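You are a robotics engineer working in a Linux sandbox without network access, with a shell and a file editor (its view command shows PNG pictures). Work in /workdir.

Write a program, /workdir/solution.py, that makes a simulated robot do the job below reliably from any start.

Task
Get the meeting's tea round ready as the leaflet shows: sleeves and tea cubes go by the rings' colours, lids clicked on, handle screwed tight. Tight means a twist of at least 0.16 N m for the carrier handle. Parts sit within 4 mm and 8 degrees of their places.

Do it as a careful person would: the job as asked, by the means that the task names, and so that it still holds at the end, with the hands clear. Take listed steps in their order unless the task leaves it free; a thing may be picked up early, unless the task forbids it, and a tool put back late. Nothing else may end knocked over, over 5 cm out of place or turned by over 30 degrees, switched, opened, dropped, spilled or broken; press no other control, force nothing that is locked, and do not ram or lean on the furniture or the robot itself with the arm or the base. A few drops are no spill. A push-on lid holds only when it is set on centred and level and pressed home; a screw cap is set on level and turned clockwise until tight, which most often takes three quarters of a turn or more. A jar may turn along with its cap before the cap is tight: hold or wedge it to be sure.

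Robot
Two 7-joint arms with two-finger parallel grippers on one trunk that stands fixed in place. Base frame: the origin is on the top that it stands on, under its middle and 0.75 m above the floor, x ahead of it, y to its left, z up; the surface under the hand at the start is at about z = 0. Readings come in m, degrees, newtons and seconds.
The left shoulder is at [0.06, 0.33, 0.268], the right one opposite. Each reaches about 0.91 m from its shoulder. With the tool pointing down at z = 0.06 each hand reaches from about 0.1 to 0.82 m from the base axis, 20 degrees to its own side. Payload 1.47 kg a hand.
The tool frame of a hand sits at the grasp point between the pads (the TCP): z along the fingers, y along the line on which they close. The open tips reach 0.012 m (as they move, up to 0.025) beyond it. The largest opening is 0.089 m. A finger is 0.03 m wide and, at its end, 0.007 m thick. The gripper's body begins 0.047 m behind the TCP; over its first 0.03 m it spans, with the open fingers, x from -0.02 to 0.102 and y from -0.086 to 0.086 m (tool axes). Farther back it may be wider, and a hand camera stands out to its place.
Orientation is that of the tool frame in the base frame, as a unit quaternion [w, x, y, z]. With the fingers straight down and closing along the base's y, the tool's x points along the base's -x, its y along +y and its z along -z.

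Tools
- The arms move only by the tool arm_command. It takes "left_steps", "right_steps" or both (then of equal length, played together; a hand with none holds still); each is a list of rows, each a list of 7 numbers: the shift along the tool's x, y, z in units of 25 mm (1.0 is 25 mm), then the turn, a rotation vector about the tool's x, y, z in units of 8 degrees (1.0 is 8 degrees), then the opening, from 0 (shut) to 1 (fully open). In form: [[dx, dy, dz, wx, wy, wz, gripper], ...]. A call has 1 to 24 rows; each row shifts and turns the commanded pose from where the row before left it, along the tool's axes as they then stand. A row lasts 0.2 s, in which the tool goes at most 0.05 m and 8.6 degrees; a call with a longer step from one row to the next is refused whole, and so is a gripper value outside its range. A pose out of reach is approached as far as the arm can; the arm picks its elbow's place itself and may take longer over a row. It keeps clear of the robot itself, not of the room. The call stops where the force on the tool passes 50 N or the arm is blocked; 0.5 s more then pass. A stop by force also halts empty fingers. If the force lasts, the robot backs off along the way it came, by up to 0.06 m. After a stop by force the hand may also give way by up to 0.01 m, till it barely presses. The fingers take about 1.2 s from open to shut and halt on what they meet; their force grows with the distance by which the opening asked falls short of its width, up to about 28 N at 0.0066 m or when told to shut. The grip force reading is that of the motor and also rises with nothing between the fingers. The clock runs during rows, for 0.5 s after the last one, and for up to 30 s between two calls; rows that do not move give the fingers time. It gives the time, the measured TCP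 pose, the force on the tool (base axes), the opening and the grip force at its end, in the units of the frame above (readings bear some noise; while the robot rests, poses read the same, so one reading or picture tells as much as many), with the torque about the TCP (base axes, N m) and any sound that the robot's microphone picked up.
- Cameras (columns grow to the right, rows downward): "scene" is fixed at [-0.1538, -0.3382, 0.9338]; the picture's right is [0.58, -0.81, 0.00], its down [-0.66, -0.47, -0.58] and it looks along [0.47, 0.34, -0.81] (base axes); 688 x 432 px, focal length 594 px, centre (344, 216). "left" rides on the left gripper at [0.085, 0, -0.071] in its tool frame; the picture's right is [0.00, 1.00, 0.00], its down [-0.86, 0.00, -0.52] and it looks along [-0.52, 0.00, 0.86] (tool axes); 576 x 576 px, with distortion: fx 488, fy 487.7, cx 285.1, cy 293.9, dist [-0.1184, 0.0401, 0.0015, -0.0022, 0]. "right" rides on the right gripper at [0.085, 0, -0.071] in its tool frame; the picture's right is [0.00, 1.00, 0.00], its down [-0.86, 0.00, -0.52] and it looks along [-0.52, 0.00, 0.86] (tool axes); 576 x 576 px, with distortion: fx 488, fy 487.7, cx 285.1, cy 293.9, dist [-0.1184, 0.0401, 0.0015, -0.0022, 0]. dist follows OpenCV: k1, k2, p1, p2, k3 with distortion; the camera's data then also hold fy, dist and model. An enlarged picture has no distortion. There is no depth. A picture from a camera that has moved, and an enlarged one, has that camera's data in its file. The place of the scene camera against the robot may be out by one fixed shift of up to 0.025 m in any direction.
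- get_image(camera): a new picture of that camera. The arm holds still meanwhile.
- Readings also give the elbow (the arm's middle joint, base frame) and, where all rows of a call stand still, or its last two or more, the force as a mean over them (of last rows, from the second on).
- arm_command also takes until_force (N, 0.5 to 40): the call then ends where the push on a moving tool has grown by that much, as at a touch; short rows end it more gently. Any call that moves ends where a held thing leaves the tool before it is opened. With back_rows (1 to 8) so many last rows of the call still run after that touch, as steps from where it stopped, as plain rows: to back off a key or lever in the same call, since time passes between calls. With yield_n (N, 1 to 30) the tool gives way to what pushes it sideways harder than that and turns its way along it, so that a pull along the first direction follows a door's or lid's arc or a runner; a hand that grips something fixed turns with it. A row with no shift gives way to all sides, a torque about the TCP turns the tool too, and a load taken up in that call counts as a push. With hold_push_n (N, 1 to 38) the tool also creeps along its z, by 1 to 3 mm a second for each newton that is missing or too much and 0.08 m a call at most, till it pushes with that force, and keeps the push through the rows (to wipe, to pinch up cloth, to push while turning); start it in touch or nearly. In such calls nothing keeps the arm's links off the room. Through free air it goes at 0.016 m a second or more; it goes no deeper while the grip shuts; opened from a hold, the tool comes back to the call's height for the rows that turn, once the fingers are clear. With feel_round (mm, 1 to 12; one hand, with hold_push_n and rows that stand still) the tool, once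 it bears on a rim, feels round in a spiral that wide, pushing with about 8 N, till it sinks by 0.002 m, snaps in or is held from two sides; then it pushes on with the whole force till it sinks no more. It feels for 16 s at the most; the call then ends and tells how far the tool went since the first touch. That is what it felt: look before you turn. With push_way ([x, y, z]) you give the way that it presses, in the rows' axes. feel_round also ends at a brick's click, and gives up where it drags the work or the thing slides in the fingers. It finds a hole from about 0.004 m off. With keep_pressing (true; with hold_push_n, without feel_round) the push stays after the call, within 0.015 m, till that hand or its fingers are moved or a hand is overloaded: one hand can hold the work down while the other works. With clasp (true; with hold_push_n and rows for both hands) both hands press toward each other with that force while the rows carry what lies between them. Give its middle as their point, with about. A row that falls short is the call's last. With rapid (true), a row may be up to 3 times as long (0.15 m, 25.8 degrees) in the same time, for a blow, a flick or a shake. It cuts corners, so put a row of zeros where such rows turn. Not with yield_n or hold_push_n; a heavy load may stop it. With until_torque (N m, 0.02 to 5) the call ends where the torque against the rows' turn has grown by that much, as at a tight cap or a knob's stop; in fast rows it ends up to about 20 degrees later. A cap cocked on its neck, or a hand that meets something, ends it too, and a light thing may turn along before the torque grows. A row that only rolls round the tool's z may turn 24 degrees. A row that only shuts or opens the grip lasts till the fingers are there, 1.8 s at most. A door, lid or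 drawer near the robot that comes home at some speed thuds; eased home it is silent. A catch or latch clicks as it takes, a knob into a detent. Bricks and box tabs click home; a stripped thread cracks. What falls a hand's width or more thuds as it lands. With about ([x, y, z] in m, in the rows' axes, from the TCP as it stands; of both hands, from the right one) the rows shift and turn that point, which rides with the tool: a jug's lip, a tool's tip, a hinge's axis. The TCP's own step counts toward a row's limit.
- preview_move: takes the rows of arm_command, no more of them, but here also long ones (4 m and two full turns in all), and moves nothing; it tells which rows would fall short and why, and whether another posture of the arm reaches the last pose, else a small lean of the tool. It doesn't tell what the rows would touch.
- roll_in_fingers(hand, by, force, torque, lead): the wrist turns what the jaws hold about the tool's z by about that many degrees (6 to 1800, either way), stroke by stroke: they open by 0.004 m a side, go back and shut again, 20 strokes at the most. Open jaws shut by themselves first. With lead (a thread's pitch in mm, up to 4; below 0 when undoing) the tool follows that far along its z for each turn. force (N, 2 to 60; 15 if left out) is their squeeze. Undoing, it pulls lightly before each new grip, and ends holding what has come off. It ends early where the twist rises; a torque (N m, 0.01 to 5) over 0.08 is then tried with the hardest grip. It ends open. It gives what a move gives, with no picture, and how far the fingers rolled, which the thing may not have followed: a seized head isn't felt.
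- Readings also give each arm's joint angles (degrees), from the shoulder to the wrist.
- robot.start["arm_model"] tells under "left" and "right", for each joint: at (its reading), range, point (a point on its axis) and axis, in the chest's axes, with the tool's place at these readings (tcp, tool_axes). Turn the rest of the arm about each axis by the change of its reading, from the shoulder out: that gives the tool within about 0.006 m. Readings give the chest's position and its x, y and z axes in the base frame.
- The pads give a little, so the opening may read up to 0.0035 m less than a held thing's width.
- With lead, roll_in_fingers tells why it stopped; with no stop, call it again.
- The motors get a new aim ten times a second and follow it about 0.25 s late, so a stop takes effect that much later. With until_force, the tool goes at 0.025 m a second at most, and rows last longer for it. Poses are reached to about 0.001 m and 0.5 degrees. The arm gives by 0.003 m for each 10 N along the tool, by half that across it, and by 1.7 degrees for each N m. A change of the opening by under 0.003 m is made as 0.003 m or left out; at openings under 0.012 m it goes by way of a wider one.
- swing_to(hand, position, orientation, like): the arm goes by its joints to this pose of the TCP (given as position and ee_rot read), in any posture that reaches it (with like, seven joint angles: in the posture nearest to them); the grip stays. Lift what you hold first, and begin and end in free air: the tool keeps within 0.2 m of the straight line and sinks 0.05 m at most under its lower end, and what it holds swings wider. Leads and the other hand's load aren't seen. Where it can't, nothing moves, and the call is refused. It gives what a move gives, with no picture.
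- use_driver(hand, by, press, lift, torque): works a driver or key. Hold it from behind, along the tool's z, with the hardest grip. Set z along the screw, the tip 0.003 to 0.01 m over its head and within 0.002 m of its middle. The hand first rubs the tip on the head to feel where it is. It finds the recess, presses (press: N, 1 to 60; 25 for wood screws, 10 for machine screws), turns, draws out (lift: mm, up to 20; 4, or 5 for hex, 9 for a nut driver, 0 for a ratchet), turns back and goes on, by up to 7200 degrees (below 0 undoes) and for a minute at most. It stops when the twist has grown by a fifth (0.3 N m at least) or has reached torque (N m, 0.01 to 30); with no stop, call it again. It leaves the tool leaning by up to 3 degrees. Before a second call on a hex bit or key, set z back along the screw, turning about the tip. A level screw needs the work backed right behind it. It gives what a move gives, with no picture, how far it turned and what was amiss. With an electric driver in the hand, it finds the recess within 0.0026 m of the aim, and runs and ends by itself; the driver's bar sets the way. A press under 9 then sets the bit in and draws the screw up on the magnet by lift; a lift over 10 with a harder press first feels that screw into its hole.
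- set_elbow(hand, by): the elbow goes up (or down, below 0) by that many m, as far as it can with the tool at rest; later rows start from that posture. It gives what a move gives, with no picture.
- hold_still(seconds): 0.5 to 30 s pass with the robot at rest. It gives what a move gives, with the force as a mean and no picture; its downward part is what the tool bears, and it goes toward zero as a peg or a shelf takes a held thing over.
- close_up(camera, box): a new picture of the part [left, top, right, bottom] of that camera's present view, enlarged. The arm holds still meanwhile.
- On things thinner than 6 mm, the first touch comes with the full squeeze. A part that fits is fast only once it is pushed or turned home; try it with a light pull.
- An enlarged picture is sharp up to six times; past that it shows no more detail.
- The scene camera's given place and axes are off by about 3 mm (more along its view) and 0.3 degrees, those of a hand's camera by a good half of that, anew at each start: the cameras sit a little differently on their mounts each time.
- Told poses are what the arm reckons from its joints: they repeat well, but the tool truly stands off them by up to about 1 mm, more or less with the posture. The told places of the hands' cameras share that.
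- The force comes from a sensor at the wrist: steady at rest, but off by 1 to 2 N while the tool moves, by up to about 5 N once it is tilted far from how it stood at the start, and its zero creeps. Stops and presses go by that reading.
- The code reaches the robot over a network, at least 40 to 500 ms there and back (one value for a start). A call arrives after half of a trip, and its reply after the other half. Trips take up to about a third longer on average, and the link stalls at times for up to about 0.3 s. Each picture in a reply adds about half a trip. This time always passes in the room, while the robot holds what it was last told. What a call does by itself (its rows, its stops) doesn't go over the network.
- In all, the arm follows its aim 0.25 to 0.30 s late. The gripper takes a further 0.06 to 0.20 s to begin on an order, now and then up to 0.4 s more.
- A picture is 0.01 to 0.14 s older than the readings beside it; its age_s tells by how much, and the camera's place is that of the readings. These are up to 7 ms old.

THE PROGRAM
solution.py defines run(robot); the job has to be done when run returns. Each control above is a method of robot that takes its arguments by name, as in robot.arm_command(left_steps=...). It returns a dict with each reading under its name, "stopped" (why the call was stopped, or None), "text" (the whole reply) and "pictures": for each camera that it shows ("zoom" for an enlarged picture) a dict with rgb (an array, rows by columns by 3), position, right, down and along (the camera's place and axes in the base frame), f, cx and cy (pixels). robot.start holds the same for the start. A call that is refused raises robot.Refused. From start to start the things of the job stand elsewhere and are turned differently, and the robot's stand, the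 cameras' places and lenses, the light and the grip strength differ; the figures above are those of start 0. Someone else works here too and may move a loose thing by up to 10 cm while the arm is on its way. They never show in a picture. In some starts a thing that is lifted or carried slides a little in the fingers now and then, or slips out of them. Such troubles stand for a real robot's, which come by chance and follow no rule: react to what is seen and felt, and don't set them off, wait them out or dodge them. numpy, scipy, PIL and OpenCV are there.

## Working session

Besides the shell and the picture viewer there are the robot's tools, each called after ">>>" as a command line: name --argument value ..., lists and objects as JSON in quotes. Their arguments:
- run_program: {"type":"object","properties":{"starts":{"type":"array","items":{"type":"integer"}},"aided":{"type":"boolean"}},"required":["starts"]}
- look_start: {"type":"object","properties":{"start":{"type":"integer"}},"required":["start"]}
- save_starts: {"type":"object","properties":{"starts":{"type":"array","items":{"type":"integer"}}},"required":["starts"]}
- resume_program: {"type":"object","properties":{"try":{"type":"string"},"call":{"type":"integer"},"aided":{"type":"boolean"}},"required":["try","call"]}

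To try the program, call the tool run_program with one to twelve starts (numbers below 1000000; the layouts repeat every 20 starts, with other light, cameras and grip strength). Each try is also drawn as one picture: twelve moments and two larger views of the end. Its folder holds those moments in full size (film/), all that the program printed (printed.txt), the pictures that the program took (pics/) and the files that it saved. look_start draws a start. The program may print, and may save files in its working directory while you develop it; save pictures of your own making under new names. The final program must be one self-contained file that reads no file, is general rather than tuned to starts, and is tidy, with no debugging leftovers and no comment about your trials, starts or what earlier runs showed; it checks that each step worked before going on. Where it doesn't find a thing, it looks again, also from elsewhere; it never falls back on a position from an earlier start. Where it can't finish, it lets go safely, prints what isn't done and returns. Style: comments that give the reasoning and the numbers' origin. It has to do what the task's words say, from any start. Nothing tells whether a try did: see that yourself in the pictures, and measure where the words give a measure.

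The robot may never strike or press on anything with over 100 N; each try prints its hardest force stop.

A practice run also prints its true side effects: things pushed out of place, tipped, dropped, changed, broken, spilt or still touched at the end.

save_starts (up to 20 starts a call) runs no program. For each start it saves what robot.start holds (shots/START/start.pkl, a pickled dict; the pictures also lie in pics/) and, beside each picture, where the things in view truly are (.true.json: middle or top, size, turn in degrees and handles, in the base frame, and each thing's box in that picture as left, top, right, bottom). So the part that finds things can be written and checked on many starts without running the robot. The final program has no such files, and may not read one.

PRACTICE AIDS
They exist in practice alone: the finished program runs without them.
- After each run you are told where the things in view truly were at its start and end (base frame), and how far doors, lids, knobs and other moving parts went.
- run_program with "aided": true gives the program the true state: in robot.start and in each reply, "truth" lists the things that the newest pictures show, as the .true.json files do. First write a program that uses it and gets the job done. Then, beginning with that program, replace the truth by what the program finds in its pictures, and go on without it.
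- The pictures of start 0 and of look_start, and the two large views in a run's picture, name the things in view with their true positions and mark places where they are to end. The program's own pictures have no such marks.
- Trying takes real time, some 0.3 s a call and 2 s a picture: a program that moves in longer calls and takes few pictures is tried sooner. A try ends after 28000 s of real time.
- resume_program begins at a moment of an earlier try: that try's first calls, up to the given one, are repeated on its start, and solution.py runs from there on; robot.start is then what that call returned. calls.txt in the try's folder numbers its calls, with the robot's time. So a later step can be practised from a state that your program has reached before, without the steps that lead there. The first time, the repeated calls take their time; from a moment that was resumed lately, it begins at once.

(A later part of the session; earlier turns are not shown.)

```bash
cd /workdir; cat src/e_hand.py
```

```text
# --------------------------------------------------------------------------------------- a hand

FULL_OPENING = 0.0888
DOWN = np.diag([1.0, -1.0, -1.0])       # the tool with its fingers down and its camera toward +x
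CAMERA = np.array([85, 0, -71]) * MM    # in the tool frame; it looks 31 degrees toward the fingers


def pointing(yaw, pitch=0.0):
    """The tool's axes with the camera on the side `yaw` and the fingers pitched toward that side."""
    return turn(Z, yaw) @ DOWN @ turn(Y, pitch)


class Slipped(Exception):
    """The thing that was held has left the fingers."""


class Hand:
    """One arm with its gripper and camera. `T`, `opening` and the rest are the latest readings."""

    def __init__(self, robot, side):
        self.robot, self.side, self.sign = robot, side, 1 if side == "left" else -1
        model = robot.start["arm_model"][side]
        chest = pose(robot.start["chest position"], np.array(robot.start["chest axes"]).T)
        self.rest_angles, self.ranges = np.array(model["at"]), np.array(model["range"])
        self.points, self.axes = apply(chest, model["point"]), unit(np.array(model["axis"]) @ chest[:3, :3].T)
        self.rest = chest @ pose(model["tcp"], Rotation.from_matrix(np.array(model["tool_axes"]).T).as_matrix())
        self.base = self.points[0] * (1, 1, 0)
        self.mount, self.gains = np.eye(4), np.ones(3)
        self.heard = ""             # the sounds since this was last cleared
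        self.note(robot.start)
        self.asked, self.gripping = self.opening, False

    def note(self, reply):
        w, *xyz = reply[f"{self.side}_ee_rot"]
        self.T = pose(reply[f"{self.side}_position"], Rotation.from_quat([*xyz, w]).as_matrix())
        self.opening = reply[f"{self.side}_width"]
        self.force = np.array(reply[f"{self.side}_force"])
        self.joints = np.array(reply[f"{self.side}_joint angles"])
        self.stop = reply.get("stopped") or ""
        self.heard += reply.get("heard") or ""
        return reply

    # Kinematics

    def forward(self, joints):
        """The tool's pose, and a point on each joint's axis with that axis."""
        moved, points, axes = np.eye(4), [], []
        for point, axis, angle in zip(self.points, self.axes, np.radians(joints - self.rest_angles)):
            points.append(apply(moved, point))
            axes.append(moved[:3, :3] @ axis)
            R = from_rotvec(axis * angle)
            moved = moved @ pose(point - R @ point, R)
        return moved @ self.rest, np.array(points), np.array(axes)

    def roll(self, T):
        """Which side the camera is on, counted from straight away from the arm's base. The last
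        joint ends just short of +-180 degrees of it."""
        upright = turn_onto(T[:3, 2], -Z) @ T[:3, 0]
        return wrap(heading(upright) - heading(T[:3, 3] - self.base))

    def posture(self, T, spare=4.0):
        """Joint angles, elbow up, that put the tool at T with degrees to spare; None if none do."""
        joints = np.array([-self.sign * heading(T[:3, 3] - self.base), 0, 0, 120, 0, 60, self.sign * self.roll(T)])
        low, high = self.ranges[:, 0] + spare, self.ranges[:, 1] - spare
        for _ in range(30):
            now, points, axes = self.forward(joints)
            # A quarter of a metre, about the hand's length, weighs turns against shifts.
            error = np.r_[T[:3, 3] - now[:3, 3], 0.25 * cv2.Rodrigues(T[:3, :3] @ now[:3, :3].T)[0][:, 0]]
            if length(error) < 1 * MM:
                return joints
            J = np.vstack([np.cross(axes, now[:3, 3] - points).T, 0.25 * axes.T])
            for _ in range(2):
                step = np.degrees(J.T @ np.linalg.solve(J @ J.T + 1e-4 * np.eye(6), error))
                J[:, ((joints <= low) & (step < 0)) | ((joints >= high) & (step > 0))] = 0
            joints = np.clip(joints + step * min(1, 25 / max(np.abs(step).max(), 1e-9)), low, high)
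        return None

    def way(self, start, goal, pace=0.04):
        """Poses from start to goal, each a row apart: straight, but bent round the arm's own base,
        and rolling the way that keeps the last joint in its range."""
        ends = start, goal
        leans = [rotvec(turn_onto(-Z, T[:3, 2])) for T in ends]
        rolls = [self.roll(T) for T in ends]
        nearest = min(0.24, *(length((T[:3, 3] - self.base)[:2]) for T in ends))

        def at(share):
            p = start[:3, 3] + share * (goal[:3, 3] - start[:3, 3]) - self.base
            p[:2] *= max(1, nearest / length(p[:2]))
            yaw = heading(p) + rolls[0] + share * (rolls[1] - rolls[0])
            return pose(self.base + p, from_rotvec(leans[0] + share * (leans[1] - leans[0])) @ pointing(yaw))

        count = 1
        while True:
            poses = [at(k / count) for k in range(count + 1)]
            steps = [inverse(a) @ b for a, b in zip(poses, poses[1:])]
            longest = max(max(length(s[:3, 3]) / pace, np.degrees(length(rotvec(s[:3, :3]))) / 8.2) for s in steps)
            if longest <= 1:
                return poses[1:]
            count = max(count + 1, int(count * longest))

    # Moves

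    def rows(self, poses):
        steps = [inverse(a) @ b for a, b in zip([self.T] + poses, poses)]
        return [[*map(float, step[:3, 3] / (25 * MM)), *map(float, np.degrees(rotvec(step[:3, :3])) / 8),
                 float(np.clip(self.asked / FULL_OPENING, 0, 1))] for step in steps]

    def command(self, poses, **options):
        """Run through the poses. A grip asks for 4 mm less than the thing's width at least, so
        fingers that come within 1.5 mm of what was asked hold nothing."""
        self.note(self.robot.arm_command(**{f"{self.side}_steps": self.rows(poses)}, **options))
        if self.gripping and self.opening < self.asked + 1.5 * MM:
            self.gripping = False
            raise Slipped

    def can_follow(self, goals):
        """Whether the arm can go through these goals from where it is, by its own reckoning."""
        poses = []
        for start, goal in zip([self.T] + goals, goals):
            poses += self.way(start, goal)[::-1][::4][:5][::-1]
        reply = self.robot.preview_move(**{f"{self.side}_steps": self.rows(poses[:24])})
        return "every row is in reach" in reply["text"]

    def move(self, goal, pace=0.04, **options):
        """Go to the goal; False if a touch or a block stopped the hand on the way."""
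        for _ in range(12):
            poses = self.way(self.T, goal, pace)
            self.command(poses[:24], **options)
            if "left the tool" in self.stop:
                self.command(2 * [self.T])      # the fingers get the time to show whether that is so
            elif self.stop or len(poses) <= 24:
                return not self.stop
        return False

    def feel(self, goal, force, pace=0.002):
        """Go toward the goal till the hand touches something, by default at 10 mm a second. The
        force reads up to 2 N off while it moves, so a touch has to stop it twice at one place."""
        stopped_at = np.full(3, np.inf)
        for _ in range(6):
            if self.move(goal, pace, until_force=force) or length(self.T[:3, 3] - stopped_at) < 1.5 * MM:
                return
            stopped_at, pace = self.T[:3, 3], min(pace, 0.002)

    def settle(self, goal):
        """Go to the goal, then trim off the millimetre by which a move may miss."""
        for _ in range(4):
            self.command(self.way(self.T, goal)[:22] + 2 * [goal])
            miss = inverse(self.T) @ goal
            if length(miss[:3, 3]) < 0.35 * MM and np.degrees(length(rotvec(miss[:3, :3]))) < 0.3:
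                return

    def press(self, force, **options):
        """Push along the fingers for a good second."""
        self.command(6 * [self.T], hold_push_n=force, **options)

    def drag(self, touch, motion):
        """Press shut fingers on a thing's top, which they meet at about the pose `touch`, and take it
        through a level motion."""
        self.settle(touch @ pose(-45 * MM * Z))
        self.feel(touch @ pose(-5 * MM * Z), 2, pace=0.04)
        self.feel(touch @ pose(3 * MM * Z), 1.5)
        dragged = motion @ self.T
        way = self.way(self.T, dragged, max(1 * MM, length((dragged - self.T)[:3, 3]) / 17))[:18]
        self.command(3 * [self.T] + way + 2 * [dragged], hold_push_n=3, push_way=(-self.T[2, :3]).tolist())
        self.move(self.T @ pose(-50 * MM * Z))

    def set_opening(self, opening, gripping=False):
        self.asked, self.gripping = opening, False
        self.command(2 * [self.T])
        if self.stop:
            self.command(2 * [self.T])
        self.gripping = gripping

    def screw(self, by, torque=None):
        """Roll what the jaws hold down an M8 thread, or up it; gives the degrees rolled."""
        limit = {} if torque is None else {"torque": torque}
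        self.gripping = False
        try:
            reply = self.robot.roll_in_fingers(hand=self.side, by=by, force=25, lead=1.25 * np.sign(by), **limit)
            return abs(self.note(reply)["fingers rolled"])
        except self.robot.Refused:
            self.rest_a_moment()
            return 0

    def rest_a_moment(self):
        self.note(self.robot.hold_still(seconds=0.5))

    def swing(self, T):
        """Go to T by the joints, into the usual posture; False if the arm can't. Only high up in free air."""
        x, y, z, w = map(float, Rotation.from_matrix(T[:3, :3]).as_quat())
        joints = self.posture(T)
        like = {} if joints is None else {"like": joints.tolist()}
        try:
            self.note(self.robot.swing_to(hand=self.side, position=T[:3, 3].tolist(), orientation=[w, x, y, z], **like))
        except self.robot.Refused:
            return False
        return True

    def look(self):
        """A picture, taken once the arm has come to rest."""
        self.rest_a_moment()
        picture = self.robot.get_image(camera=self.side)["pictures"][self.side]
        return View(picture, self.T, self.opening, self.mount, self.gains)
```

```bash
cd /workdir; cat src/f_bench.py
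```

```text
# ------------------------------------------------------------------------------------ the bench

class Unfinished(Exception):
    """The job can't be carried on."""


class Blocked(Exception):
    """A hand was stopped where its way should have been free."""


class Astray(Exception):
    """The carrier is no longer where it was."""


# In the carrier's frame as first found: the leaflet, whose foot stands 135 mm behind the stud and
# which leans back by 29 degrees, the mat's near and far edge and half its width, and spots on the
# mat to set things down on. In the base frame: the trunk's foot.
LEAFLET = Block((0, -215, 0), (4, 215, 320)), pose((0.135, 0, -CARRIER_TOP), turn(Y, 29))
MAT = -0.19, 0.12, 0.40
MAT_SPOTS = [(x, side * y, MAT_TOP - CARRIER_TOP) for x in (-0.11, -0.04, 0.03) for y in (0.19, 0.26, 0.33)
             for side in (-1, 1)]
TRUNK = [(part, np.eye(4)) for part in (Round([(52, 0), (52, 48), (0, 48)], creases=[], walls=[]),
                                        Block((0, -28, 48), (70, 28, 105)), Block((0, -22, 105), (18, 22, 280)))]

# Where a camera is held to look straight down: x, y out from the carrier to the hand's side, and
# the height. From 0.44 m it takes in 0.5 m across. The first four cover the hand's half.
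LOOKOUTS = [(0.40, 0.12, 0.44), (0.42, 0.34, 0.44), (0.24, 0.32, 0.44), (0.20, 0.08, 0.44),
            (0.36, -0.03, 0.37), (0.31, 0.22, 0.37), (0.33, 0.46, 0.40), (0.20, -0.04, 0.40), (0.22, 0.50, 0.44)]


class Bench:
    """What is known of the table, the ways to bring that up to date, and safe travel over it."""

    def __init__(self, robot):
        self.hands = [Hand(robot, "left"), Hand(robot, "right")]
        self.working = set(self.hands)      # the hands that are over the table
        self.carrier = self.home = None     # the carrier's pose now, and as first found
        self.fixtures = list(TRUNK)
        self.held = None
        self.things = ([Thing("cup", None) for _ in range(4)] + [Thing("sleeve", c) for c in RING_COLOURS]
                       + [Thing("card", "orange"), Thing("handle", None)]
                       + [Thing("cube", c) for c in RING_COLOURS] + [Thing("lid", None) for _ in range(4)])

    def bodies(self, *but):
        """All that stands on the table, as (shape, pose)."""
        standing = [t for t in self.things if not t.lost and t is not self.held and t not in but]
        return [(CARRIER, self.carrier)] + self.fixtures + [(t.shape, t.T) for t in standing]

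    def occluders(self, *but):
        return [(shape, T) for shape, T in self.bodies(*but) if shape is not HOLDER]

    def cloud(self, *but):
        return np.vstack([apply(T, shape.skin) for shape, T in self.bodies(*but)])

    def floor(self, points):
        """The height of the mat or the table under each point. The mat is loose, hence the margin."""
        x, y, _ = apply(inverse(self.home), points).T
        return MAT_TOP * ((x > MAT[0] - 4 * MM) & (x < MAT[1] + 4 * MM) & (np.abs(y) < MAT[2] + 4 * MM))

    def move_carrier(self, T):
        for placed in self.things:
            if placed.place is not None:
                placed.T = T @ inverse(self.carrier) @ placed.T
        self.carrier = T

    def follow_carrier(self, view, thing):
        """The carrier is loose: take its pose anew from a picture, with this thing in front of it.
        False if it isn't there."""
        others = self.occluders(thing)[1:] + [(thing.shape, thing.T)]
        score, T = fit_carrier(view, self.carrier, (2, 2, 0.1, 0.1, 0.1, 1), others)
        if score > SEEN:
            self.move_carrier(pose([*T[:2, 3], CARRIER_TOP], turn(Z, heading(T[:3, 0]))))
        return score > SEEN

    # Travel

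    def use(self, hand):
        """Only one hand works at a time. The other waits high up beside its own shoulder."""
        for other in self.working - {hand}:
            self.rise(other)
            aside = pose((0.25, other.sign * 0.58, 0.32), pointing(other.sign * 20))
            if not other.swing(aside):
                other.move(aside)
        self.working = {hand} - {None}

    def rise(self, hand):
        """Straight up to where a swing, which may sink by 0.05 m, clears the standing handle."""
        if hand.T[2, 3] < 0.28:
            hand.move(shifted(hand.T, (0.3 - hand.T[2, 3]) * Z))

    def route(self, hand, start, goal, opening, load=None, but=()):
        """Goals that lead up, across and down, with 18 mm of air under the hand and its load
        (points in the tool frame) and about as much beside them."""
        def cells(points):
            return tuple(np.clip(points[:, :2] / (6 * MM) + 170, 0, 339).astype(int).T)

        heights = np.full((340, 340), MAT_TOP, np.float32)
        cloud = self.cloud(*but)
        np.maximum.at(heights, cells(cloud), cloud[:, 2])
        heights = cv2.dilate(heights, np.ones((5, 5), np.uint8))
        lowest_parts = gripper_boxes(opening)[[0, 1, 4, 5, 10, 12]] / MM     # pads, knuckles, body and camera
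        points = np.vstack([Block(*box).skin for box in lowest_parts] + ([] if load is None else [load]))
        needed = 0
        for T in [start] + hand.way(start, goal, 0.015):
            world = apply(T, points)
            under = heights[cells(world)]
            needed = max(needed, T[2, 3] + (under + 18 * MM - world[:, 2]).max())
        return [shifted(T, (needed - T[2, 3]) * Z) for T in (start, goal) if needed > T[2, 3] + 2 * MM] + [goal]

    def travel(self, hand, goal, load=None):
        self.use(hand)
        for leg in self.route(hand, hand.T, goal, max(hand.asked, hand.opening), load):
            if not hand.move(leg):
                raise Blocked(f"the {hand.side} hand was stopped on its way ({hand.stop})")

    # Looking

    def lookouts(self, hand):
        middle = 0 if self.home is None else self.home[1, 3]
        return [np.array([x, middle + hand.sign * y, height]) for x, y, height in LOOKOUTS]

    def look_down(self, hand, eye):
        """A picture straight down from there; None if the arm can't get there."""
        self.use(hand)
        self.rise(hand)
        if hand.asked < FULL_OPENING:
            hand.set_opening(FULL_OPENING)      # so that the fingers hide the least
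        R = pointing(-hand.sign * 90, 31)
        return hand.look() if hand.swing(pose(eye - R @ CAMERA, R)) else None

    def find_carrier(self, hands):
        loads = [(t.shape, t.place) for t in self.things if t.place is not None]
        for k, hand in itertools.product(range(len(LOOKOUTS)), hands):
            view = self.look_down(hand, self.lookouts(hand)[k])
            found = view and find_carrier(view, loads)
            if found is not None:
                return self.move_carrier(found)
        raise Unfinished("the carrier was not found")

    def calibrate(self, hand):
        """Look at the carrier from four sides, for the camera's mount and colour cast. Gives the
        rings' colours, or None if the pictures don't agree on them or on where the carrier is."""
        self.use(hand)
        views = []
        for roll in (-130, -45, 45, 130):
            R = pointing(heading(self.carrier[:3, 3] - hand.base) + hand.sign * roll)
            if hand.swing(pose(self.carrier[:3, 3] * (1, 1, 0) + 0.03 * R[:, 0] + 0.21 * Z, R)):
                views.append(hand.look())
        if len(views) < 3:
            return None
        mount, carrier = calibrate(views, self.carrier)
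        gains = white_balance(views, carrier)
        for view in views:
            view.adjust(mount, gains)
        rings = [ring_colour(views, carrier, well) for well in CARRIER.WELLS]
        if set(rings) != set(RING_COLOURS) or min(support([view], CARRIER, carrier)[0] for view in views) < SEEN:
            return None
        hand.mount, hand.gains, self.carrier = mount, gains, carrier
        return rings

    def survey(self):
        """Find the carrier, calibrate both cameras on it and find the parts. Gives the rings' colours."""
        self.find_carrier(self.hands)
        self.home, views = self.carrier, []
        for hand in self.hands:
            rings = self.calibrate(hand)
            if rings is None:
                self.find_carrier([hand])
                rings = self.calibrate(hand)
            if rings is None:
                raise Unfinished("the carrier's rings were not made out")
            views += [self.look_down(hand, eye) for eye in self.lookouts(hand)[:4]]
        self.home = self.carrier
        self.fixtures.append((LEAFLET[0], self.home @ LEAFLET[1]))
        self.search([view for view in views if view])
        return rings

    def search(self, views):
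        """Look for all the lost things in these pictures."""
        for name in dict.fromkeys(t.name for t in self.things if t.lost):
            lost = sorted((t for t in self.things if t.lost and t.name == name), key=lambda t: not t.fallen)
            others, allowed = self.occluders(), self.room_for(lost[0])
            found = lost[0].fallen and seated(views, lost[0], self.carrier, others, allowed)
            for thing, (_, T) in zip(lost, found or search(views, lost[0], others, allowed)):
                thing.T, thing.lost = T, False
                if thing.kind == "card" and tilt(T) < 20 and not thing.tries:
                    holder = pose([*T[:2, 3], MAT_TOP], turn(Z, heading(T[:3, 0])))
                    self.fixtures = [f for f in self.fixtures if f[0] is not HOLDER] + [(HOLDER, holder)]

    def room_for(self, thing):
        """A test of whether the thing's middle may be at a point. Nothing else lies nearer to it
        than its own flank; but a fallen thing may be on or in anything, except its like."""
        if thing.fallen:
            taken = thing.refuted + [t.middle for t in self.things if t.kind == thing.kind and not t.lost]
            taken, room, axes = np.reshape(taken, (-1, 3)), 9 * MM, 3
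        else:
            taken = np.vstack([apply(T, shape.skin) for shape, T in self.occluders()])
            room, axes = {"lid": 20, "cup": 15, "sleeve": 15}.get(thing.kind, 4) * MM, 2

        def allowed(point):
            # The mat and 0.16 m round it (0.3 m for what may have rolled), but not behind the leaflet's foot.
            x, y, _ = apply(inverse(self.home), point)
            within = (point[0] > 0.03 and x < (0.127 if abs(y) < 0.23 else 0.28)
                      and abs(y) < MAT[2] + (0.3 if thing.fallen else 0.16))
            return within and np.linalg.norm((taken - point)[:, :axes], axis=1).min(initial=np.inf) > room

        return allowed

    def find(self, thing):
        """Look for a lost thing from one lookout after another, starting near where it last was.
        One that three pictures don't show may have fallen over. How high a fallen thing lies is
        told by two pictures."""
        last = self.carrier[:3, 3] if thing.T is None else thing.middle
        spots = sorted(((hand, eye) for hand in self.hands for eye in self.lookouts(hand)),
                       key=lambda spot: length((spot[1] - last)[:2]))
        if thing.fallen:
            hand = spots[0][0]
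            aside = 0.05 * np.array([1, hand.sign * (-1) ** thing.failures])
            spots = [(hand, np.r_[last[:2] + side * aside, 0.37]) for side in (1, -1)] + spots
        views = []
        for view in filter(None, (self.look_down(*spot) for spot in spots)):
            views.insert(0, view)
            self.review(view)
            thing.fallen |= len(views) > 3
            if len(views) > 1 or not thing.fallen:
                self.search(views[:2])
            if not thing.lost:
                return True
        return False

    def review(self, view, *but):
        """Mark the loose things as lost that this picture should show well and doesn't."""
        for thing in self.things:
            if thing.lost or thing.place is not None or thing is self.held or thing in but:
                continue
            others = self.occluders(thing)
            if view.sees(apply(thing.T, thing.shape.skin), others).mean() > 0.97:
                if judge([view], thing, thing.T, others) < SEEN:
                    thing.lost = best_pose([view], thing, nearby(thing), others, 6 * MM)[0] < GONE

    def inspect(self, view, thing, starts, reach=6 * MM, floors=FLOORS):
        """Take the thing's pose from a close picture. If it isn't there, False; it is then lost,
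        unless the picture shows where it has been moved to."""
        others = self.occluders(thing)
        score, T = best_pose([view], thing, starts, others, reach, floors)
        thing.lost = score < SEEN
        if thing.lost:
            self.search([view])
            return False
        _, T = polished([view], thing, score, T, others, floors)
        sunk = self.floor(apply(T, thing.shape.skin)).min() - lowest(thing.shape, T)
        thing.T = shifted(T, max(sunk, 0) * Z)
        return True

    def confirm(self, view, thing):
        """The same for a thing whose pose is known only roughly. Where a fallen one isn't borne out
        by this clear view, it was made out wrongly, and is not sought there again."""
        seen = self.inspect(view, thing, nearby(thing))
        if thing.lost and thing.fallen:
            thing.refuted.append(thing.middle)
        return seen


def nearby(thing):
    """Poses from which to fit a thing that was seen from afar: its tilt may be well off."""
    if thing.kind == "cube":
        return [thing.T] + cube_poses(thing.middle)
    if tilt(thing.T) > 40:
        return [thing.T]
    level = levelled(thing.T, thing.middle)
    toppled = [level @ pose(2 * MM * Z, turn(Y, side * 90)) for side in (-1, 1) if thing.kind == "card"]
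    return [thing.T, level] + [turned(level, turn_onto(Z, up), thing.middle) for up in leaning(10)] + toppled
```

```bash
cd /workdir; cat src/g_plan.py
```

```text
# -------------------------------------------------------------------------------- choosing a grip

class Grip:
    """How a kind of thing is taken, in mm: its width between the pads, the opening asked for, the
    height on it at which the pads meet it, how far the finger tips reach past that, and how far
    aside of their middle line the pads meet it. A thing that is pinched by its wall has that
    wall's radius, and the slant that it takes between the pads. sides: the ways that the camera
    may face, where the thing isn't round."""

    def __init__(self, width, squeeze, height, depth, aside=0, wall=0, slant=0, sides=None):
        self.width, self.squeeze, self.height, self.depth = width * MM, squeeze * MM, height * MM, depth * MM
        self.aside, self.wall, self.slant, self.sides = aside * MM, wall * MM, slant, sides


# Sleeves and cups dent when squeezed across, so they are pinched by the wall. The tips stay clear
# of the carrier's face (sleeve) and of the sleeve (cup). A cube hangs low in the fingers, to have
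# less far to fall. On a lid the tips end a millimetre over its flange, so that they bear on it,
# right over the cup's rim, when it is pressed on.
GRIPS = {"sleeve": Grip(6, 0, 28, 15, wall=27.4, slant=7), "cup": Grip(7, 0, 60, 12, wall=27.3, slant=10.5),
         "cube": Grip(24, 19, 12, 7, sides=(0, 90, 180, 270)), "lid": Grip(52, 46, 17, 9),
         "card": Grip(4, 0, 46, 18, sides=(90, 270)), "handle": Grip(32, 0, 111, 8)}
# What lies, leans or stands in a tight spot may be taken otherwise: the handle by its shaft, a lid
# across its flange, the card across its edges, and a cube with the pads' outer half. Fingers that
# lean meet a low thing with their lower corners.
SPARE_GRIPS = {"handle": [Grip(18, 0, height, 8) for height in (55, 40, 66, 76)] + [GRIPS["handle"]],
               "cube": [GRIPS["cube"], Grip(24, 19, 12, 9, aside=9, sides=GRIPS["cube"].sides)],
               "lid": [GRIPS["lid"], Grip(65, 59, 3, 4, aside=6), Grip(65, 59, 3, 6)],
               "card": [GRIPS["card"]] + [Grip(56, 50, height, depth, aside, sides=(0, 180)) for height, depth, aside
                                          in ((30, 1, 14.5), (23, 1, 0), (40, 3, 11))]}

# The most that the fingers may be pitched against a thing's axis when it is put into its place.
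STEEPEST = {"sleeve": 30, "cup": 30, "cube": 30, "lid": 0, "card": 0, "handle": 0}
HOVER = 70 * MM     # from this far back along the fingers the camera has the thing in its middle


class Plan:
    """A hand, its tool's pose in the thing's frame, how wide it comes, and where the thing goes."""

    def __init__(self, hand, grip, hold):
        self.hand, self.grip, self.hold = hand, grip, hold
        self.opening = self.goal = None

    def load(self, thing):
        """Points on the held thing, in the tool frame."""
        return apply(inverse(self.hold), thing.shape.skin)


def holds(thing, steepest):
    """Ways to hold the thing, as (grip, tool pose in its frame, cost), with the fingers pitched
    against its axis by `steepest` degrees at most. Only the usual grip serves to put it in place."""
    lean, usual = tilt(thing.T), [GRIPS[thing.kind]]
    grips = SPARE_GRIPS.get(thing.kind, usual) if steepest > STEEPEST[thing.kind] else usual
    # The pads' corners are rounded, and miss a card's 4 mm edge if the fingers lean by much over 30 degrees.
    pitches = [p for p in (0, 12, 20, 30, 38, 45, 52, 60, 75, 90, 105, 116, 165, 180)
               if lean - (35 if thing.kind == "card" else 70) < p <= min(steepest, lean + 32)]
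    # Counted from the side from which the pads close along a level line.
    around = np.add.outer((0, 180), (0, -12, 12, -22, 22)).ravel() if 45 < lean < 160 else np.arange(0, 360, 15)
    for (rank, grip), pitch in itertools.product(enumerate(grips), pitches):
        for side, forward, aside, wall, share in itertools.product(
                grip.sides or heading(thing.T[2, :3]) + around, {-pitch, pitch}, {-grip.aside, grip.aside},
                (-1, 1) if grip.wall else (0,), (1, 0.6, 0.3) if pitch and not grip.aside else (1,)):
            met = pose(grip.height * Z, pointing(side)) @ pose(wall * grip.wall * Y, turn(X, wall * grip.slant))
            back = pose((aside, 0, share * grip.depth - tip_reach(grip.width)))
            yield grip, met @ pose(R=turn(Y, forward)) @ back, 0.5 * rank + 3 * (1 - share) + pitch / 30


def strain(hand, T):
    """How awkward a tool pose is for the arm; infinite where it is plainly out of reach. The
    wrist, 0.25 m behind the TCP, works between 0.17 and 0.7 m from the arm's base, and the robot
    keeps it 0.18 m from the other arm's."""
    lean, roll = angle_between(T[:3, 2], -Z), abs(hand.roll(T))
    wrist = T[:3, 3] - 0.25 * T[:3, 2]
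    out, across = length((wrist - hand.base)[:2]), length((wrist - hand.base * (1, -1, 1))[:2])
    if lean > 65 or roll > 155 or not 0.17 < out < 0.70 or across < 0.18:
        return np.inf
    return lean / 12 + (roll / 130) ** 2 + max(0, 0.22 - min(out, across)) / 0.03 + max(0, out - 0.5) / 0.15


def swept(opening):
    """The gripper's boxes, drawn out along the way by which it comes and goes."""
    return gripper_boxes(opening) - np.array([HOVER * Z, 0 * Z])


def crowding(T, width, opening, cloud, floor):
    """How close the hand at T, shutting from this opening to this width, comes to other things;
    infinite where it would touch them or the floor."""
    points = apply(T, corners(gripper_boxes(width)))
    fingers, rest = points[:32], points[32:]
    if (fingers[:, 2] - floor(fingers)).min() < 0.5 * MM or rest[:, 2].min() < MAT_TOP + 8 * MM:
        return np.inf
    room = gap(swept(opening), apply(inverse(T), cloud))
    return max(0, 12 - room / MM) ** 2 / 20 if room > 1.5 * MM else np.inf


def arm_is_clear(hand, T, cloud):
    """Whether the arm has a posture for T that keeps elbow and wrist, 50 mm thick, off everything."""
    joints = hand.posture(T)
    if joints is None:
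        return False
    return all(p[2] > 0.12 and np.linalg.norm(cloud - p, axis=1).min() > 0.075 for p in hand.forward(joints)[1][3:6])


def choose(bench, thing, goals, steepest, receivers=()):
    """The easiest plan that takes the thing from where it is to one of the goals; None if none does.

    receivers: what the thing is put into, which the fingers come close to in any case.
    """
    cloud, goal_cloud = bench.cloud(thing), bench.cloud(thing, *receivers)
    known = {}

    def reaching(plan):
        hand, T = plan.hand, thing.T @ plan.hold
        # What failed once is put back in the line: the same closing line, and more so the same spot.
        tried = sum((angle_between(S[:3, 1], T[:3, 1]) % 160 < 20) * (1 + (length((S - T)[:3, 3]) < 8 * MM))
                    for S in thing.tries)
        return strain(hand, T) + abs(hand.roll(T) - hand.roll(hand.T)) / 400 + 0.6 * (hand not in bench.working) + tried

    def taking(plan):
        """The pads must be the first to touch. They come with 7 mm of air on either side of the
        thing, or 4 where neighbours are in the way."""
        grip, own, T = plan.grip, plan.load(thing), thing.T @ plan.hold
        cost, plan.opening = min((crowding(T, grip.width, opening, cloud, bench.floor) + extra, opening)
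                                 for opening, extra in ((grip.width + 14 * MM, 0), (grip.width + 8 * MM, 1.5)))
        clear = min(gap(gripper_boxes(grip.width + 4 * MM), own), gap(swept(plan.opening), own)) > 0.3 * MM
        return cost if clear else np.inf

    def at_goal(plan, goal):
        hand, T = plan.hand, goal @ plan.hold
        key = hand.side, np.round(T * 40).astype(int).tobytes()
        if key not in known:
            known[key] = strain(hand, T)
            if known[key] < np.inf:
                known[key] += crowding(T, plan.grip.width, plan.grip.width + 10 * MM, goal_cloud, bench.floor)
        return known[key] + abs(hand.roll(T) - hand.roll(thing.T @ plan.hold)) / 400

    def setting_down(plan):
        """What is to lie is spun about its axis so that the hand comes from above."""
        spin = pose(R=turn(Z, -heading(plan.hold[:3, 2])))
        ends = [goal @ spin if 45 < tilt(goal) < 135 else goal for goal in goals]
        costs = [at_goal(plan, goal) for goal in ends]
        plan.goal = ends[int(np.argmin(costs))]
        return min(costs)

    def feasible(plan):
        hand, grasp, release = plan.hand, thing.T @ plan.hold, plan.goal @ plan.hold
        if not (arm_is_clear(hand, grasp, cloud) and arm_is_clear(hand, release, cloud)):
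            return False
        bench.use(hand)
        lifted, over = shifted(grasp, 0.08 * Z), shifted(release, 0.05 * Z)
        return hand.can_follow([grasp @ pose(-HOVER * Z), grasp, lifted, over, release])

    # The costs are added stage by stage, always for the plan that is cheapest so far, which
    # spares most plans the slow stages. One that proves infeasible puts its like further back.
    stages = [reaching, taking, setting_down]
    ways = list(itertools.product(holds(thing, steepest), bench.hands))
    plans = [Plan(hand, grip, hold) for (grip, hold, _), hand in ways]
    costs, stage, refusals = np.array([cost for (_, _, cost), _ in ways]), np.zeros(len(plans), int), 0
    while costs.min(initial=np.inf) < np.inf and refusals < 40:
        k = int(np.argmin(costs))
        if stage[k] < len(stages):
            costs[k] += stages[stage[k]](plans[k])
            stage[k] += 1
        elif feasible(plans[k]):
            return plans[k]
        else:
            costs += [0.5 * (p.hand is plans[k].hand and p.hold[:3, 2] @ plans[k].hold[:3, 2] > 0.97) for p in plans]
            costs[k] = np.inf
            refusals += 1
    return None


def choose_drag(bench, thing):
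    """How shut fingers, pressed on its top, can draw a low thing out of a tight spot: a hand, its
    tool's pose at the touch, and a level shift. None if they can't."""
    cloud, body = bench.cloud(thing), apply(thing.T, thing.shape.skin)
    central = body[np.hypot(*(body - thing.middle)[:, :2].T) < 10 * MM]
    if len(central) == 0 or np.ptp(body[:, 2]) > 50 * MM:
        return None
    top = np.r_[thing.middle[:2], central[:, 2].max()]
    beside = KDTree(cloud[cloud[:, 2] > body[:, 2].min() + 5 * MM, :2])

    def hindrance(shift):
        """How much of the thing brushes others on the way, and how much it lacks of 40 mm of room at the end."""
        room = np.array([beside.query((body + share * shift)[:, :2])[0] for share in np.linspace(0.2, 1, 9)])
        return 30 * (room < 6 * MM).mean() + max(0, 4 - room[-1].min() / (10 * MM)) + length(shift) / 0.1

    def touching(R):
        tips = corners(gripper_boxes(0)[:2]) @ R.T
        return pose(top - tips[tips[:, 2] < tips[:, 2].min() + 2 * MM].mean(0), R)

    shifts = [turn(Z, a) @ X * far for a in range(0, 360, 15) for far in (0.05, 0.09)]
    shifts = sorted((shift for shift in shifts if bench.floor([top + shift]).all()), key=hindrance)[:8]
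    touches = [touching(turn_onto(Z, up) @ pointing(a)) for up in leaning(0, 15, 30) for a in range(0, 360, 30)]
    touches = sorted(itertools.product(bench.hands, touches), key=lambda touch: strain(*touch))
    touches = [(hand, T) for hand, T in touches
               if strain(hand, T) < np.inf and crowding(T, 0, 0, cloud, bench.floor) < np.inf]
    for shift, (hand, T) in itertools.product(shifts, touches[:40]):
        way = [shifted(T, share * shift) for share in np.linspace(0, 1, 7)]
        if (all(strain(hand, S) + crowding(S, 0, 0, cloud, bench.floor) < np.inf for S in way)
                and arm_is_clear(hand, T, cloud) and arm_is_clear(hand, way[-1], cloud)):
            bench.use(hand)
            if hand.can_follow([T @ pose(-HOVER * Z), T, way[-1]]):
                return hand, T, shift
    return None
```

```bash
cd /workdir; head -c 29000 src/h_job.py
```

```text
# -------------------------------------------------------------------------------------- the job

RIM = CARRIER_TOP + 38 * MM     # of a cup in its well
# What can't be stood up at one go is first put down in a handier way: with this lean, this high
# (mm) over the mat, and with its top toward one of these headings. A lid that is upside down is
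# stood on its edge and laid over, or else first moved to where there is room for that.
LAID = {"handle": [(89, 0, range(120, 241, 20))], "card": [(90, 0, (-20, 0, 20))],
        "lid": [(80, 0, range(0, 360, 20)), (180, 0, range(0, 360, 20))]}
TRIES = 10      # at each thing; a search of the whole table counts for half of them
SNUG = 0.07     # N m: more than the free thread takes, and too little to turn the carrier
TIGHT = 0.24    # N m: half as much again as asked for, as the wrist's sensor is off by up to 0.04


def turns_alike(kind):
    """The turns about its own axis that leave a thing as the leaflet shows it."""
    return {"cube": (0, 90, 180, 270), "card": (0, 180), "lid": (0,)}.get(kind, range(0, 360, 15))


class Job:
    def __init__(self, robot):
        self.robot, self.bench = robot, Bench(robot)
        self.rings = None       # the wells' colours
        self.plan = None        # by which the thing in hand was taken

    def run(self):
        self.rings = self.rings or self.bench.survey()
        while any(thing.place is None for thing in self.bench.things):
            self.step()

    def step(self):
        """One try at one thing of the leaflet's first step that is still open."""
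        bench = self.bench
        kind = next(kind for kind in SEATS if any(t.kind == kind and t.place is None for t in bench.things))
        thing = min((t for t in bench.things if t.kind == kind and t.place is None), key=self.rank)
        if thing.failures >= TRIES:
            raise Unfinished(f"the {thing.name} {'was not found' if thing.missed else 'would not go into its place'}")
        # A thing whose place isn't known might be run into, so it is sought at once.
        for other in bench.things:
            if other.lost and (other is thing or not other.missed):
                other.missed = not bench.find(other)
        if thing.lost:
            thing.failures += TRIES // 2
        elif not self.attempt(thing):
            thing.failures += 1

    def rank(self, thing):
        """First comes what has fallen, as it may lie on the others. Then the hand that is at work
        clears its side, beginning with the far wells, so that nothing is carried over a full one."""
        urgency = thing.failures - 2 * thing.fallen + TRIES * (thing.failures >= TRIES)
        if thing.lost:
            return urgency, 2, 0
        across = all(hand.sign * (thing.middle - self.bench.carrier[:3, 3])[1] < 0 for hand in self.bench.working)
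        return urgency, across, -self.place_for(thing)[0, 3]

    def attempt(self, thing):
        """One try at putting the thing into its place, which ends with the hand empty."""
        try:
            try:
                return self.bring(thing, self.place_for(thing))
            except (Blocked, self.robot.Refused):
                self.put_back()
            except Astray:
                self.put_back()
                self.bench.find_carrier(self.bench.hands)
        except Slipped:
            held, self.bench.held = self.bench.held, None
            held.lose(self.plan.hand.T @ inverse(self.plan.hold))
        return False

    def put_back(self):
        """Set what is held down where it was taken from, or, if the way there is barred, where it is."""
        for hand in self.bench.hands:
            hand.rest_a_moment()
        thing, plan = self.bench.held, self.plan
        if thing is not None:
            with contextlib.suppress(Blocked):
                self.bench.travel(plan.hand, shifted(thing.tries[-1], 15 * MM * Z), plan.load(thing))
            thing.T = plan.hand.T @ inverse(plan.hold)
            plan.hand.feel(shifted(plan.hand.T, -lowest(thing.shape, thing.T) * Z), 2.5)
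            thing.T = plan.hand.T @ inverse(plan.hold)
            self.let_go(plan.hand, plan.opening)

    def place_for(self, thing):
        """Sleeves and cubes go by their colour; a cup or a lid takes the nearest free well."""
        if thing.colour in RING_COLOURS:
            return places(thing.kind)[self.rings.index(thing.colour)]
        free = [T for T in places(thing.kind) if not self.placed_at(T[:3, 3], thing.kind)]
        return min(free, key=lambda T: length((self.bench.carrier @ T)[:3, 3] - thing.middle))

    def placed_at(self, spot, *kinds):
        """The things of these kinds that have been put into the well at this spot of the carrier."""
        return [t for t in self.bench.things
                if t.kind in kinds and t.place is not None and length((t.place[:3, 3] - spot)[:2]) < 15 * MM]

    def bring(self, thing, place):
        """One try at putting the thing into its place; whether it is seen to sit there."""
        bench = self.bench
        receivers = self.placed_at(place[:3, 3], "sleeve", "cup", "cube")

        def plan():
            # A cube is let go with its middle 7 mm under the rim.
            raised = shifted(bench.carrier @ place, 36 * MM * Z * (thing.kind == "cube"))
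            goals = [raised @ pose(R=turn(Z, a)) for a in turns_alike(thing.kind)]
            # What can't go straight to its place is first stood up on the mat.
            chosen = (choose(bench, thing, goals, STEEPEST[thing.kind], receivers)
                      or choose(bench, thing, self.free_spots(thing), 60))
            for laid in LAID.get(thing.kind, []) if tilt(thing.T) > 15 else []:
                chosen = chosen or choose(bench, thing, self.free_spots(thing, *laid), 180)
            return chosen

        # A cube may have fallen into a cup, or a cup right into its place.
        for cup in self.placed_at(apply(inverse(bench.carrier), thing.middle), "cup") if thing.kind == "cube" else []:
            return self.adopt(thing, cup, place)
        if thing.kind == "cup" and misplaced(thing, bench.carrier @ place) < 0.4:
            thing.place = place
            return True
        for _ in range(3):
            chosen = self.take(thing, plan)
            if chosen is None:
                return False
            if length(apply(inverse(bench.carrier), chosen.goal[:3, 3])[:2]) < 0.11:
                return self.put(thing, chosen, place, receivers)
            if not self.set_down(thing, chosen):
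                return False
        return False

    def adopt(self, cube, cup, place):
        """A cube that has fallen into a cup is out of the open fingers' reach. In its own it is
        set square. Another cup changes wells with its own, as the cups are all alike."""
        bench = self.bench
        own, = self.placed_at(place[:3, 3], "cup")
        if cup is own:
            hand, = bench.working
            if self.square_up(hand, cube, bench.carrier @ place) and misplaced(cube, bench.carrier @ place) < 0.8:
                cube.place = place
        elif not self.placed_at(cup.place[:3, 3], "cube"):
            well, own.place = own.place, None
            chosen = self.take(own, lambda: choose(bench, own, self.free_spots(own), STEEPEST["cup"]))
            if chosen is not None and self.set_down(own, chosen):
                cup.place = None
                cube.lose(bench.carrier @ place)
                self.bring(cup, well)
        return cube.place is not None

    def free_spots(self, thing, lean=0, height=0, headings=range(0, 360, 20)):
        """Poses on the mat with room all round, of a thing that leans as LAID tells. The arm needs
        more room to take it up again if it lies, which the outer spots give."""
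        cloud = self.bench.cloud(thing)[:, :2]
        spots = apply(self.bench.home, [p for p in MAT_SPOTS if lean < 90 or (p[0] > -0.1 and abs(p[1]) > 0.2)])
        spots = [p for p in sorted(spots, key=lambda p: length(p - thing.middle))
                 if np.linalg.norm(cloud - p[:2], axis=1).min() > 0.03 + thing.shape.size / 2][:6]
        turns = [turn(Z, a) @ turn(Y, lean) for a in headings]
        poses = [pose(p - R @ thing.shape.middle, R) for p in spots for R in turns]
        return [shifted(T, (MAT_TOP + height * MM - lowest(thing.shape, T)) * Z) for T in poses]

    # Taking

    def hover(self, thing, plan):
        """Plan, and bring the open hand over the thing."""
        chosen = plan()
        if chosen is None:
            self.draw_out(thing)
        else:
            chosen.hand.asked = chosen.opening
            self.bench.travel(chosen.hand, thing.T @ chosen.hold @ pose(-HOVER * Z))
        return chosen

    def draw_out(self, thing):
        """Drag a thing that the open fingers can't get round into the open."""
        chosen = choose_drag(self.bench, thing)
        if chosen is None:
            thing.lost = thing.fallen       # it may have been made out wrongly, so it is sought anew
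            return
        hand, touch, shift = chosen
        hand.asked, planned = 0, thing.middle
        self.bench.travel(hand, touch @ pose(-HOVER * Z))
        if self.bench.confirm(hand.look(), thing) and length(thing.middle - planned) < 6 * MM:
            hand.drag(shifted(touch, thing.middle - planned), pose(shift))
            thing.lose(shifted(thing.T, shift))

    def take(self, thing, plan):
        """Look at the thing from close by, go down round it, look again and grip. Gives the plan
        that was followed, or None with the hand empty and clear."""
        bench = self.bench
        chosen = self.hover(thing, plan)
        if chosen is None:
            return None
        view, planned = chosen.hand.look(), thing.T
        bench.review(view, thing)
        if not bench.confirm(view, thing):
            return None
        unmarked = thing.kind == "lid" and tilt(thing.T) < 45 and not self.find_mark(chosen.hand, thing, view)
        if unmarked and thing.failures < TRIES // 2:
            thing.tries.append(chosen.hand.T)       # the next try comes from another side
            return None
        change = inverse(planned) @ thing.T
        if length(change[:3, 3]) > 3 * MM or np.degrees(length(rotvec(change[:3, :3]))) > 3:
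            chosen = self.hover(thing, plan)
            if chosen is None:
                return None

        hand = chosen.hand
        thing.tries.append(thing.T @ chosen.hold)
        if self.go_round(thing, chosen):
            hand.set_opening(chosen.grip.squeeze, gripping=True)
            # The opening may read 3.5 mm under a held thing's width, and a wall's bend adds to it.
            if max(chosen.grip.width - 5 * MM, hand.asked + 1.5 * MM) < hand.opening < chosen.grip.width + 5 * MM:
                chosen.hold = centred(thing, inverse(hand.T) @ thing.T, chosen)
                bench.held, self.plan = thing, chosen
                return chosen
        self.let_go(hand, chosen.opening)
        if not thing.lost:
            bench.confirm(hand.look(), thing)    # it may have been moved meanwhile
        return None

    def go_round(self, thing, plan):
        """Bring the open fingers round the thing; whether a picture then shows it between them."""
        hand = plan.hand
        for _ in range(2):
            grasp, planned = thing.T @ plan.hold, thing.T
            hand.feel(grasp, 3, pace=0.04)
            arrived = length((hand.T - grasp)[:3, 3]) <= 4 * MM
            if not arrived or (thing.kind == "card" and thing.fallen):      # it shows too flatly from here
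                return arrived
            if not self.bench.inspect(hand.look(), thing, [thing.T], 3 * MM):
                return False
            # Fingers that are only a little off can be set right where they are.
            off = length(apply(thing.T - planned, plan.grip.height * Z))
            if not 4 * MM < off < 8 * MM:
                break
        return off <= 4 * MM

    def find_mark(self, hand, lid, view):
        """Turn the lid's pose to its sip mark; whether that was made out. It takes a close fit to
        tell the mark from a highlight, and a look from a little aside moves the highlights."""
        over, others = hand.T, self.bench.occluders(lid)
        for aside in (None, 35 * Y, -35 * Y, -35 * X):
            if aside is not None:
                self.bench.travel(hand, over @ pose(aside * MM))
                view = hand.look()
                lid.T = polished([view], lid, *best_pose([view], lid, [lid.T], others), others)[1]
            marked = turned_to_mark(view, lid.T) if support([view], LID, lid.T, others)[0] > SURE else None
            if marked is not None:
                lid.T = marked
                break
        if aside is not None:
            self.bench.travel(hand, over)
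        return marked is not None

    def let_go(self, hand, opening, back=HOVER):
        hand.set_opening(opening)
        self.bench.held = None
        hand.move(hand.T @ pose(-back * Z))

    # Carrying

    def carry(self, thing, plan, goal):
        """Carry the thing to the pose `goal` and look at how it sits in the fingers now. Gives that picture."""
        hand = plan.hand
        self.bench.travel(hand, goal @ plan.hold, plan.load(thing))
        return self.look_at_load(thing, plan)

    def look_at_load(self, thing, plan):
        hand = plan.hand
        view = hand.look()
        expected = hand.T @ inverse(plan.hold)
        # Between flat pads a thing can slide, and swing about the closing line; a round one can
        # also rock a little.
        rock = 0.2 if thing.kind in ("cube", "card") else 3
        give = (5, 1.5 if plan.grip.wall else 0.5, 5, rock, 12, 3 if plan.grip.wall else 0.2)
        pivot = apply(hand.T, (tip_reach(hand.opening) - 5 * MM) * Z)
        fits = []
        for swing, slide in itertools.product((0, -12, 12), (0, 3, 6, 10)):
            start = shifted(turned(expected, turn(hand.T[:3, 1], swing), pivot), -slide * MM * Z)
            T = fit([view], thing.shape, start, give, 4 * MM, colour=thing.tint, axes=hand.T[:3, :3])
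            fits.append((support([view], thing.shape, T, colour=thing.tint)[0] - 0.04 * (len(fits) > 0), T))
            if fits[-1][0] > 0.93:
                break
        score, thing.T = max(fits, key=lambda f: f[0])
        if score < GONE:
            thing.T = expected
        marked = turned_to_mark(view, thing.T) if plan.grip is GRIPS["lid"] else None
        if marked is not None and angle_between(marked[:3, 0], thing.T[:3, 0]) < 40:
            thing.T = marked
        plan.hold = inverse(thing.T) @ hand.T
        return view

    def set_down(self, thing, plan):
        """Set the thing down on the mat, to be taken anew; whether it stays as it was left."""
        hand = plan.hand
        self.carry(thing, plan, shifted(plan.goal, 15 * MM * Z))
        T = turned(thing.T, turn_onto(thing.T[:3, 2], plan.goal[:3, 2]), thing.middle)
        T = shifted(T, (lowest(thing.shape, plan.goal) - lowest(thing.shape, T)) * Z)
        hand.settle(shifted(T, 10 * MM * Z) @ plan.hold)
        hand.feel(shifted(T, -3 * MM * Z) @ plan.hold, 2.5)
        thing.T = hand.T @ inverse(plan.hold)
        if thing.kind == "lid" and 45 < tilt(thing.T) < 135:
            self.lay_over(hand, thing)
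        self.let_go(hand, plan.opening)
        lean = tilt(thing.T)
        return self.bench.confirm(hand.look(), thing) and abs(tilt(thing.T) - lean) < 15

    def lay_over(self, hand, lid):
        """A lid that is let go on its edge falls onto its top. So that edge is pressed to the mat
        while the hand draws back in an arc, which turns the lid between the pads by 40 degrees."""
        edge = min(apply(lid.T, LID.skin), key=lambda point: point[2])
        arc = [turned(lid.T, turn(np.cross(lid.T[:3, 2], Z), angle), edge) for angle in range(0, 41, 2)]
        hand.command([shifted(hand.T, (T - lid.T)[:3, 3] - 1.5 * MM * Z) for T in arc], until_force=20)
        lid.T = levelled(lid.T, edge)

    # Putting

    def aim(self, thing, place, view, receivers):
        """Where the thing is to end, from a picture that shows both it and the carrier."""
        bench = self.bench
        if not bench.follow_carrier(view, thing):
            raise Astray
        goal = bench.carrier @ place
        for cup in receivers:
            if cup.kind == "cup":
                others = bench.occluders(cup) + [(thing.shape, thing.T)]
                cup.T = fit([view], CUP, cup.T, (0.7, 0.7, 0.3, 0.3, 0.3, 1), 2 * MM, others)
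                goal[:2, 3] = apply(cup.T, CUP.height * Z)[:2]
        # Of the turns that count as the same, the one nearest to how the thing is held.
        now = heading(levelled(thing.T, thing.middle)[:3, 0]) - heading(goal[:3, 0])
        exact = {"cube": 90, "card": 180, "lid": 360}.get(thing.kind)
        return goal @ pose(R=turn(Z, now - wrap(now, exact) if exact else now))

    def put(self, thing, plan, place, receivers):
        bench, hand = self.bench, plan.hand
        clear = (SEATS[thing.kind][1] + 10) * MM * Z
        view = self.carry(thing, plan, shifted(pose((bench.carrier @ place)[:3, 3], plan.goal[:3, :3]), clear))
        for tries_left in (2, 1, 0):
            goal = self.aim(thing, place, view, receivers)
            hand.settle(shifted(goal, clear) @ plan.hold)
            entered = self.enter(thing, plan, goal, feel=not tries_left)
            if entered or not tries_left:
                break
            hand.move(shifted(goal, clear) @ plan.hold)
            view = self.look_at_load(thing, plan)
        fast = {"lid": self.click_on, "handle": self.screw_on}.get(thing.kind, lambda hand: True)
        fitted = entered and fast(hand)
        left_at, thing.T = hand.T @ inverse(plan.hold), goal
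        self.let_go(hand, plan.grip.width + (3 if thing.kind == "cube" else 12) * MM, 80 * MM)
        if thing.kind == "cube":
            seen = self.square_up(hand, thing, bench.carrier @ place)
        else:
            view = hand.look()
            bench.follow_carrier(view, thing)
            seen = bench.inspect(view, thing, [goal, left_at], 3 * MM, [lowest(thing.shape, goal)])
        # What has clicked or been screwed tight is held in its place, and is not taken off again.
        if fitted and (thing.kind in ("lid", "handle") or seen and misplaced(thing, bench.carrier @ place) < 0.8):
            thing.lost = False
            thing.place = place
        return thing.place is not None

    def enter(self, thing, plan, goal, feel):
        """Lower the thing into its place; whether it went in. Feeling round for the way in comes
        last, as it may drag a cup or the carrier along."""
        hand = plan.hand
        if thing.kind == "cube":
            return self.lower_cube(plan, goal)
        if thing.kind == "cup":
            hand.feel(shifted(goal, 12 * MM * Z) @ plan.hold, 2, pace=0.04)
        # Soft things are hardly pushed past their goal.
        hand.feel(shifted(goal, (-1 if plan.grip.wall else -2) * MM * Z) @ plan.hold, 2.5)

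        def went_in():
            return (hand.T @ inverse(plan.hold) - goal)[2, 3] < SEATS[thing.kind][2] * MM

        if not went_in() and not plan.grip.wall:
            hand.press(5)
            # The slot leaves the card only 0.4 mm a side.
            if not went_in() and (feel or thing.kind == "card"):
                hand.press(8, feel_round=3)
        if thing.kind == "lid" and went_in() and not feel:
            # Once it is clicked on, a lid that has slid round in the fingers can't be set right.
            self.look_at_load(thing, plan)
            return angle_between(thing.T[:3, 0], goal[:3, 0]) < 5
        return went_in()

    def lower_cube(self, plan, goal):
        """The fingers' backing strips don't fit into a cup, so the tips go in by 5 mm only."""
        T = goal @ plan.hold
        dip = 5 * MM if angle_between(T[:3, 2], -Z) < 6 else 2 * MM
        tips = apply(T, corners(gripper_boxes(plan.grip.width)[:2]))[:, 2].min()
        plan.hand.feel(shifted(T, (RIM - dip - tips) * Z), 2, pace=0.003)
        return True

    def square_up(self, hand, cube, goal):
        """A cube hops by a few millimetres as it lands. Shut fingers do fit into the cup: pressed
        on the cube's top they drag it to its goal. Gives whether the cube is in the cup."""
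        hand.asked = 0
        for tries_left in (3, 2, 1, 0):
            R = pointing(heading(hand.T[:3, 0]))
            # The camera looks nearly straight into the cup from here.
            hand.move(pose(goal[:3, 3] + 0.11 * Z - 0.045 * R[:, 0], R))
            starts = [turned(cube.T, turn(Z, a), cube.middle) for a in (0, -22, 22, 45)]
            if not self.bench.inspect(hand.look(), cube, starts, floors=[lowest(CUBE, goal)]):
                return False
            if misplaced(cube, goal) < 0.45 or not tries_left:
                return True
            offset = (goal[:3, 3] - cube.middle) * (1, 1, 0)
            twist = turn(Z, wrap(heading(goal[:3, 0]) - heading(cube.T[:3, 0]), 90))
            touch = pose(goal[:3, 3] - 0.7 * offset + (CUBE.high[2] + tip_reach(0)) * Z, R)
            hand.drag(touch, shifted(turned(np.eye(4), twist, cube.middle), offset))
            cube.T = goal

    def click_on(self, hand):
        """Lids click at 10 to 26 N."""
        hand.heard = ""
        for force in (12, 18, 25, 32, 38):
            if "snap" not in hand.heard:
                hand.press(force)
        return "snap" in hand.heard

    def screw_on(self, hand):
        """Run the handle down and tighten it. It bears after nearly three turns, so the carrier is
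        held for the last half turn. One that binds within two turns is cocked, and is undone again."""
        rolled = 0
        for _ in range(3):
            rolled += hand.screw(300, SNUG)
            if hand.stop:
                break
        if rolled < 720:
            hand.screw(-rolled - 180)
            return False
        helper, = set(self.bench.hands) - {hand}
        self.hold_carrier(helper)
        for _ in range(8):
            hand.screw(120, TIGHT)
            if "torque" in hand.stop:
                break
        helper.move(helper.T @ pose(-0.12 * Z))
        self.bench.use(hand)
        return "torque" in hand.stop

    def hold_carrier(self, hand):
        """The loose carrier would turn along with the handle, so shut fingers bear on its face
        between two cups. They lean well out, clear of the camera that swings round the handle."""
        self.bench.working.add(hand)
        tips = pose((0, hand.sign * 0.08, 0), turn(X, -hand.sign * 35) @ pointing(0))
        touch = self.bench.carrier @ tips @ pose(-tip_reach(0) * Z)
        hand.asked = 0
        if hand.move(touch @ pose(-0.12 * Z)) and hand.move(touch @ pose(-15 * MM * Z)):
            hand.feel(touch, 2.5)
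            hand.press(10, keep_pressing=True, push_way=(-hand.T[2, :3]).tolist())


def centred(thing, in_tool, plan):
    """The tool's pose in the thing's frame once the pads have closed on it and centred it."""
    met = apply(in_tool, plan.grip.height * Z)
    if thing.kind in ("cube", "card"):
        face = max((side * axis for axis in in_tool[:3, :3].T for side in (-1, 1)), key=lambda axis: axis[1])
        in_tool = turned(in_tool, turn_onto(face, Y), met)
    return inverse(shifted(in_tool, (apply(inverse(plan.hold), plan.grip.height * Z) - met) * Y))


def misplaced(thing, goal):
    """How far the thing is from its goal, as a share of the 4 mm and 8 degrees allowed."""
    off = inverse(goal) @ thing.T
    twist = wrap(heading(off[:3, 0]), 90) if thing.kind in ("cube", "card") else 0
    return max(length(apply(off, thing.shape.middle) - thing.shape.middle) / (4 * MM), np.hypot(tilt(off), twist) / 8)


def run(robot):
    job = Job(robot)
    try:
        job.run()
    except Exception as reason:     # whatever stops the job, nothing is to be left in the hands
        print(f"Stopped: {reason} ({type(reason).__name__}).")
        with contextlib.suppress(Slipped, robot.Refused):
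            job.put_back()
    with contextlib.suppress(robot.Refused):
        job.bench.use(None)
    left = [thing.name for thing in job.bench.things if thing.place is None]
    print(f"Not in place: {', '.join(left)}." if left else "The tea round is ready.")
```

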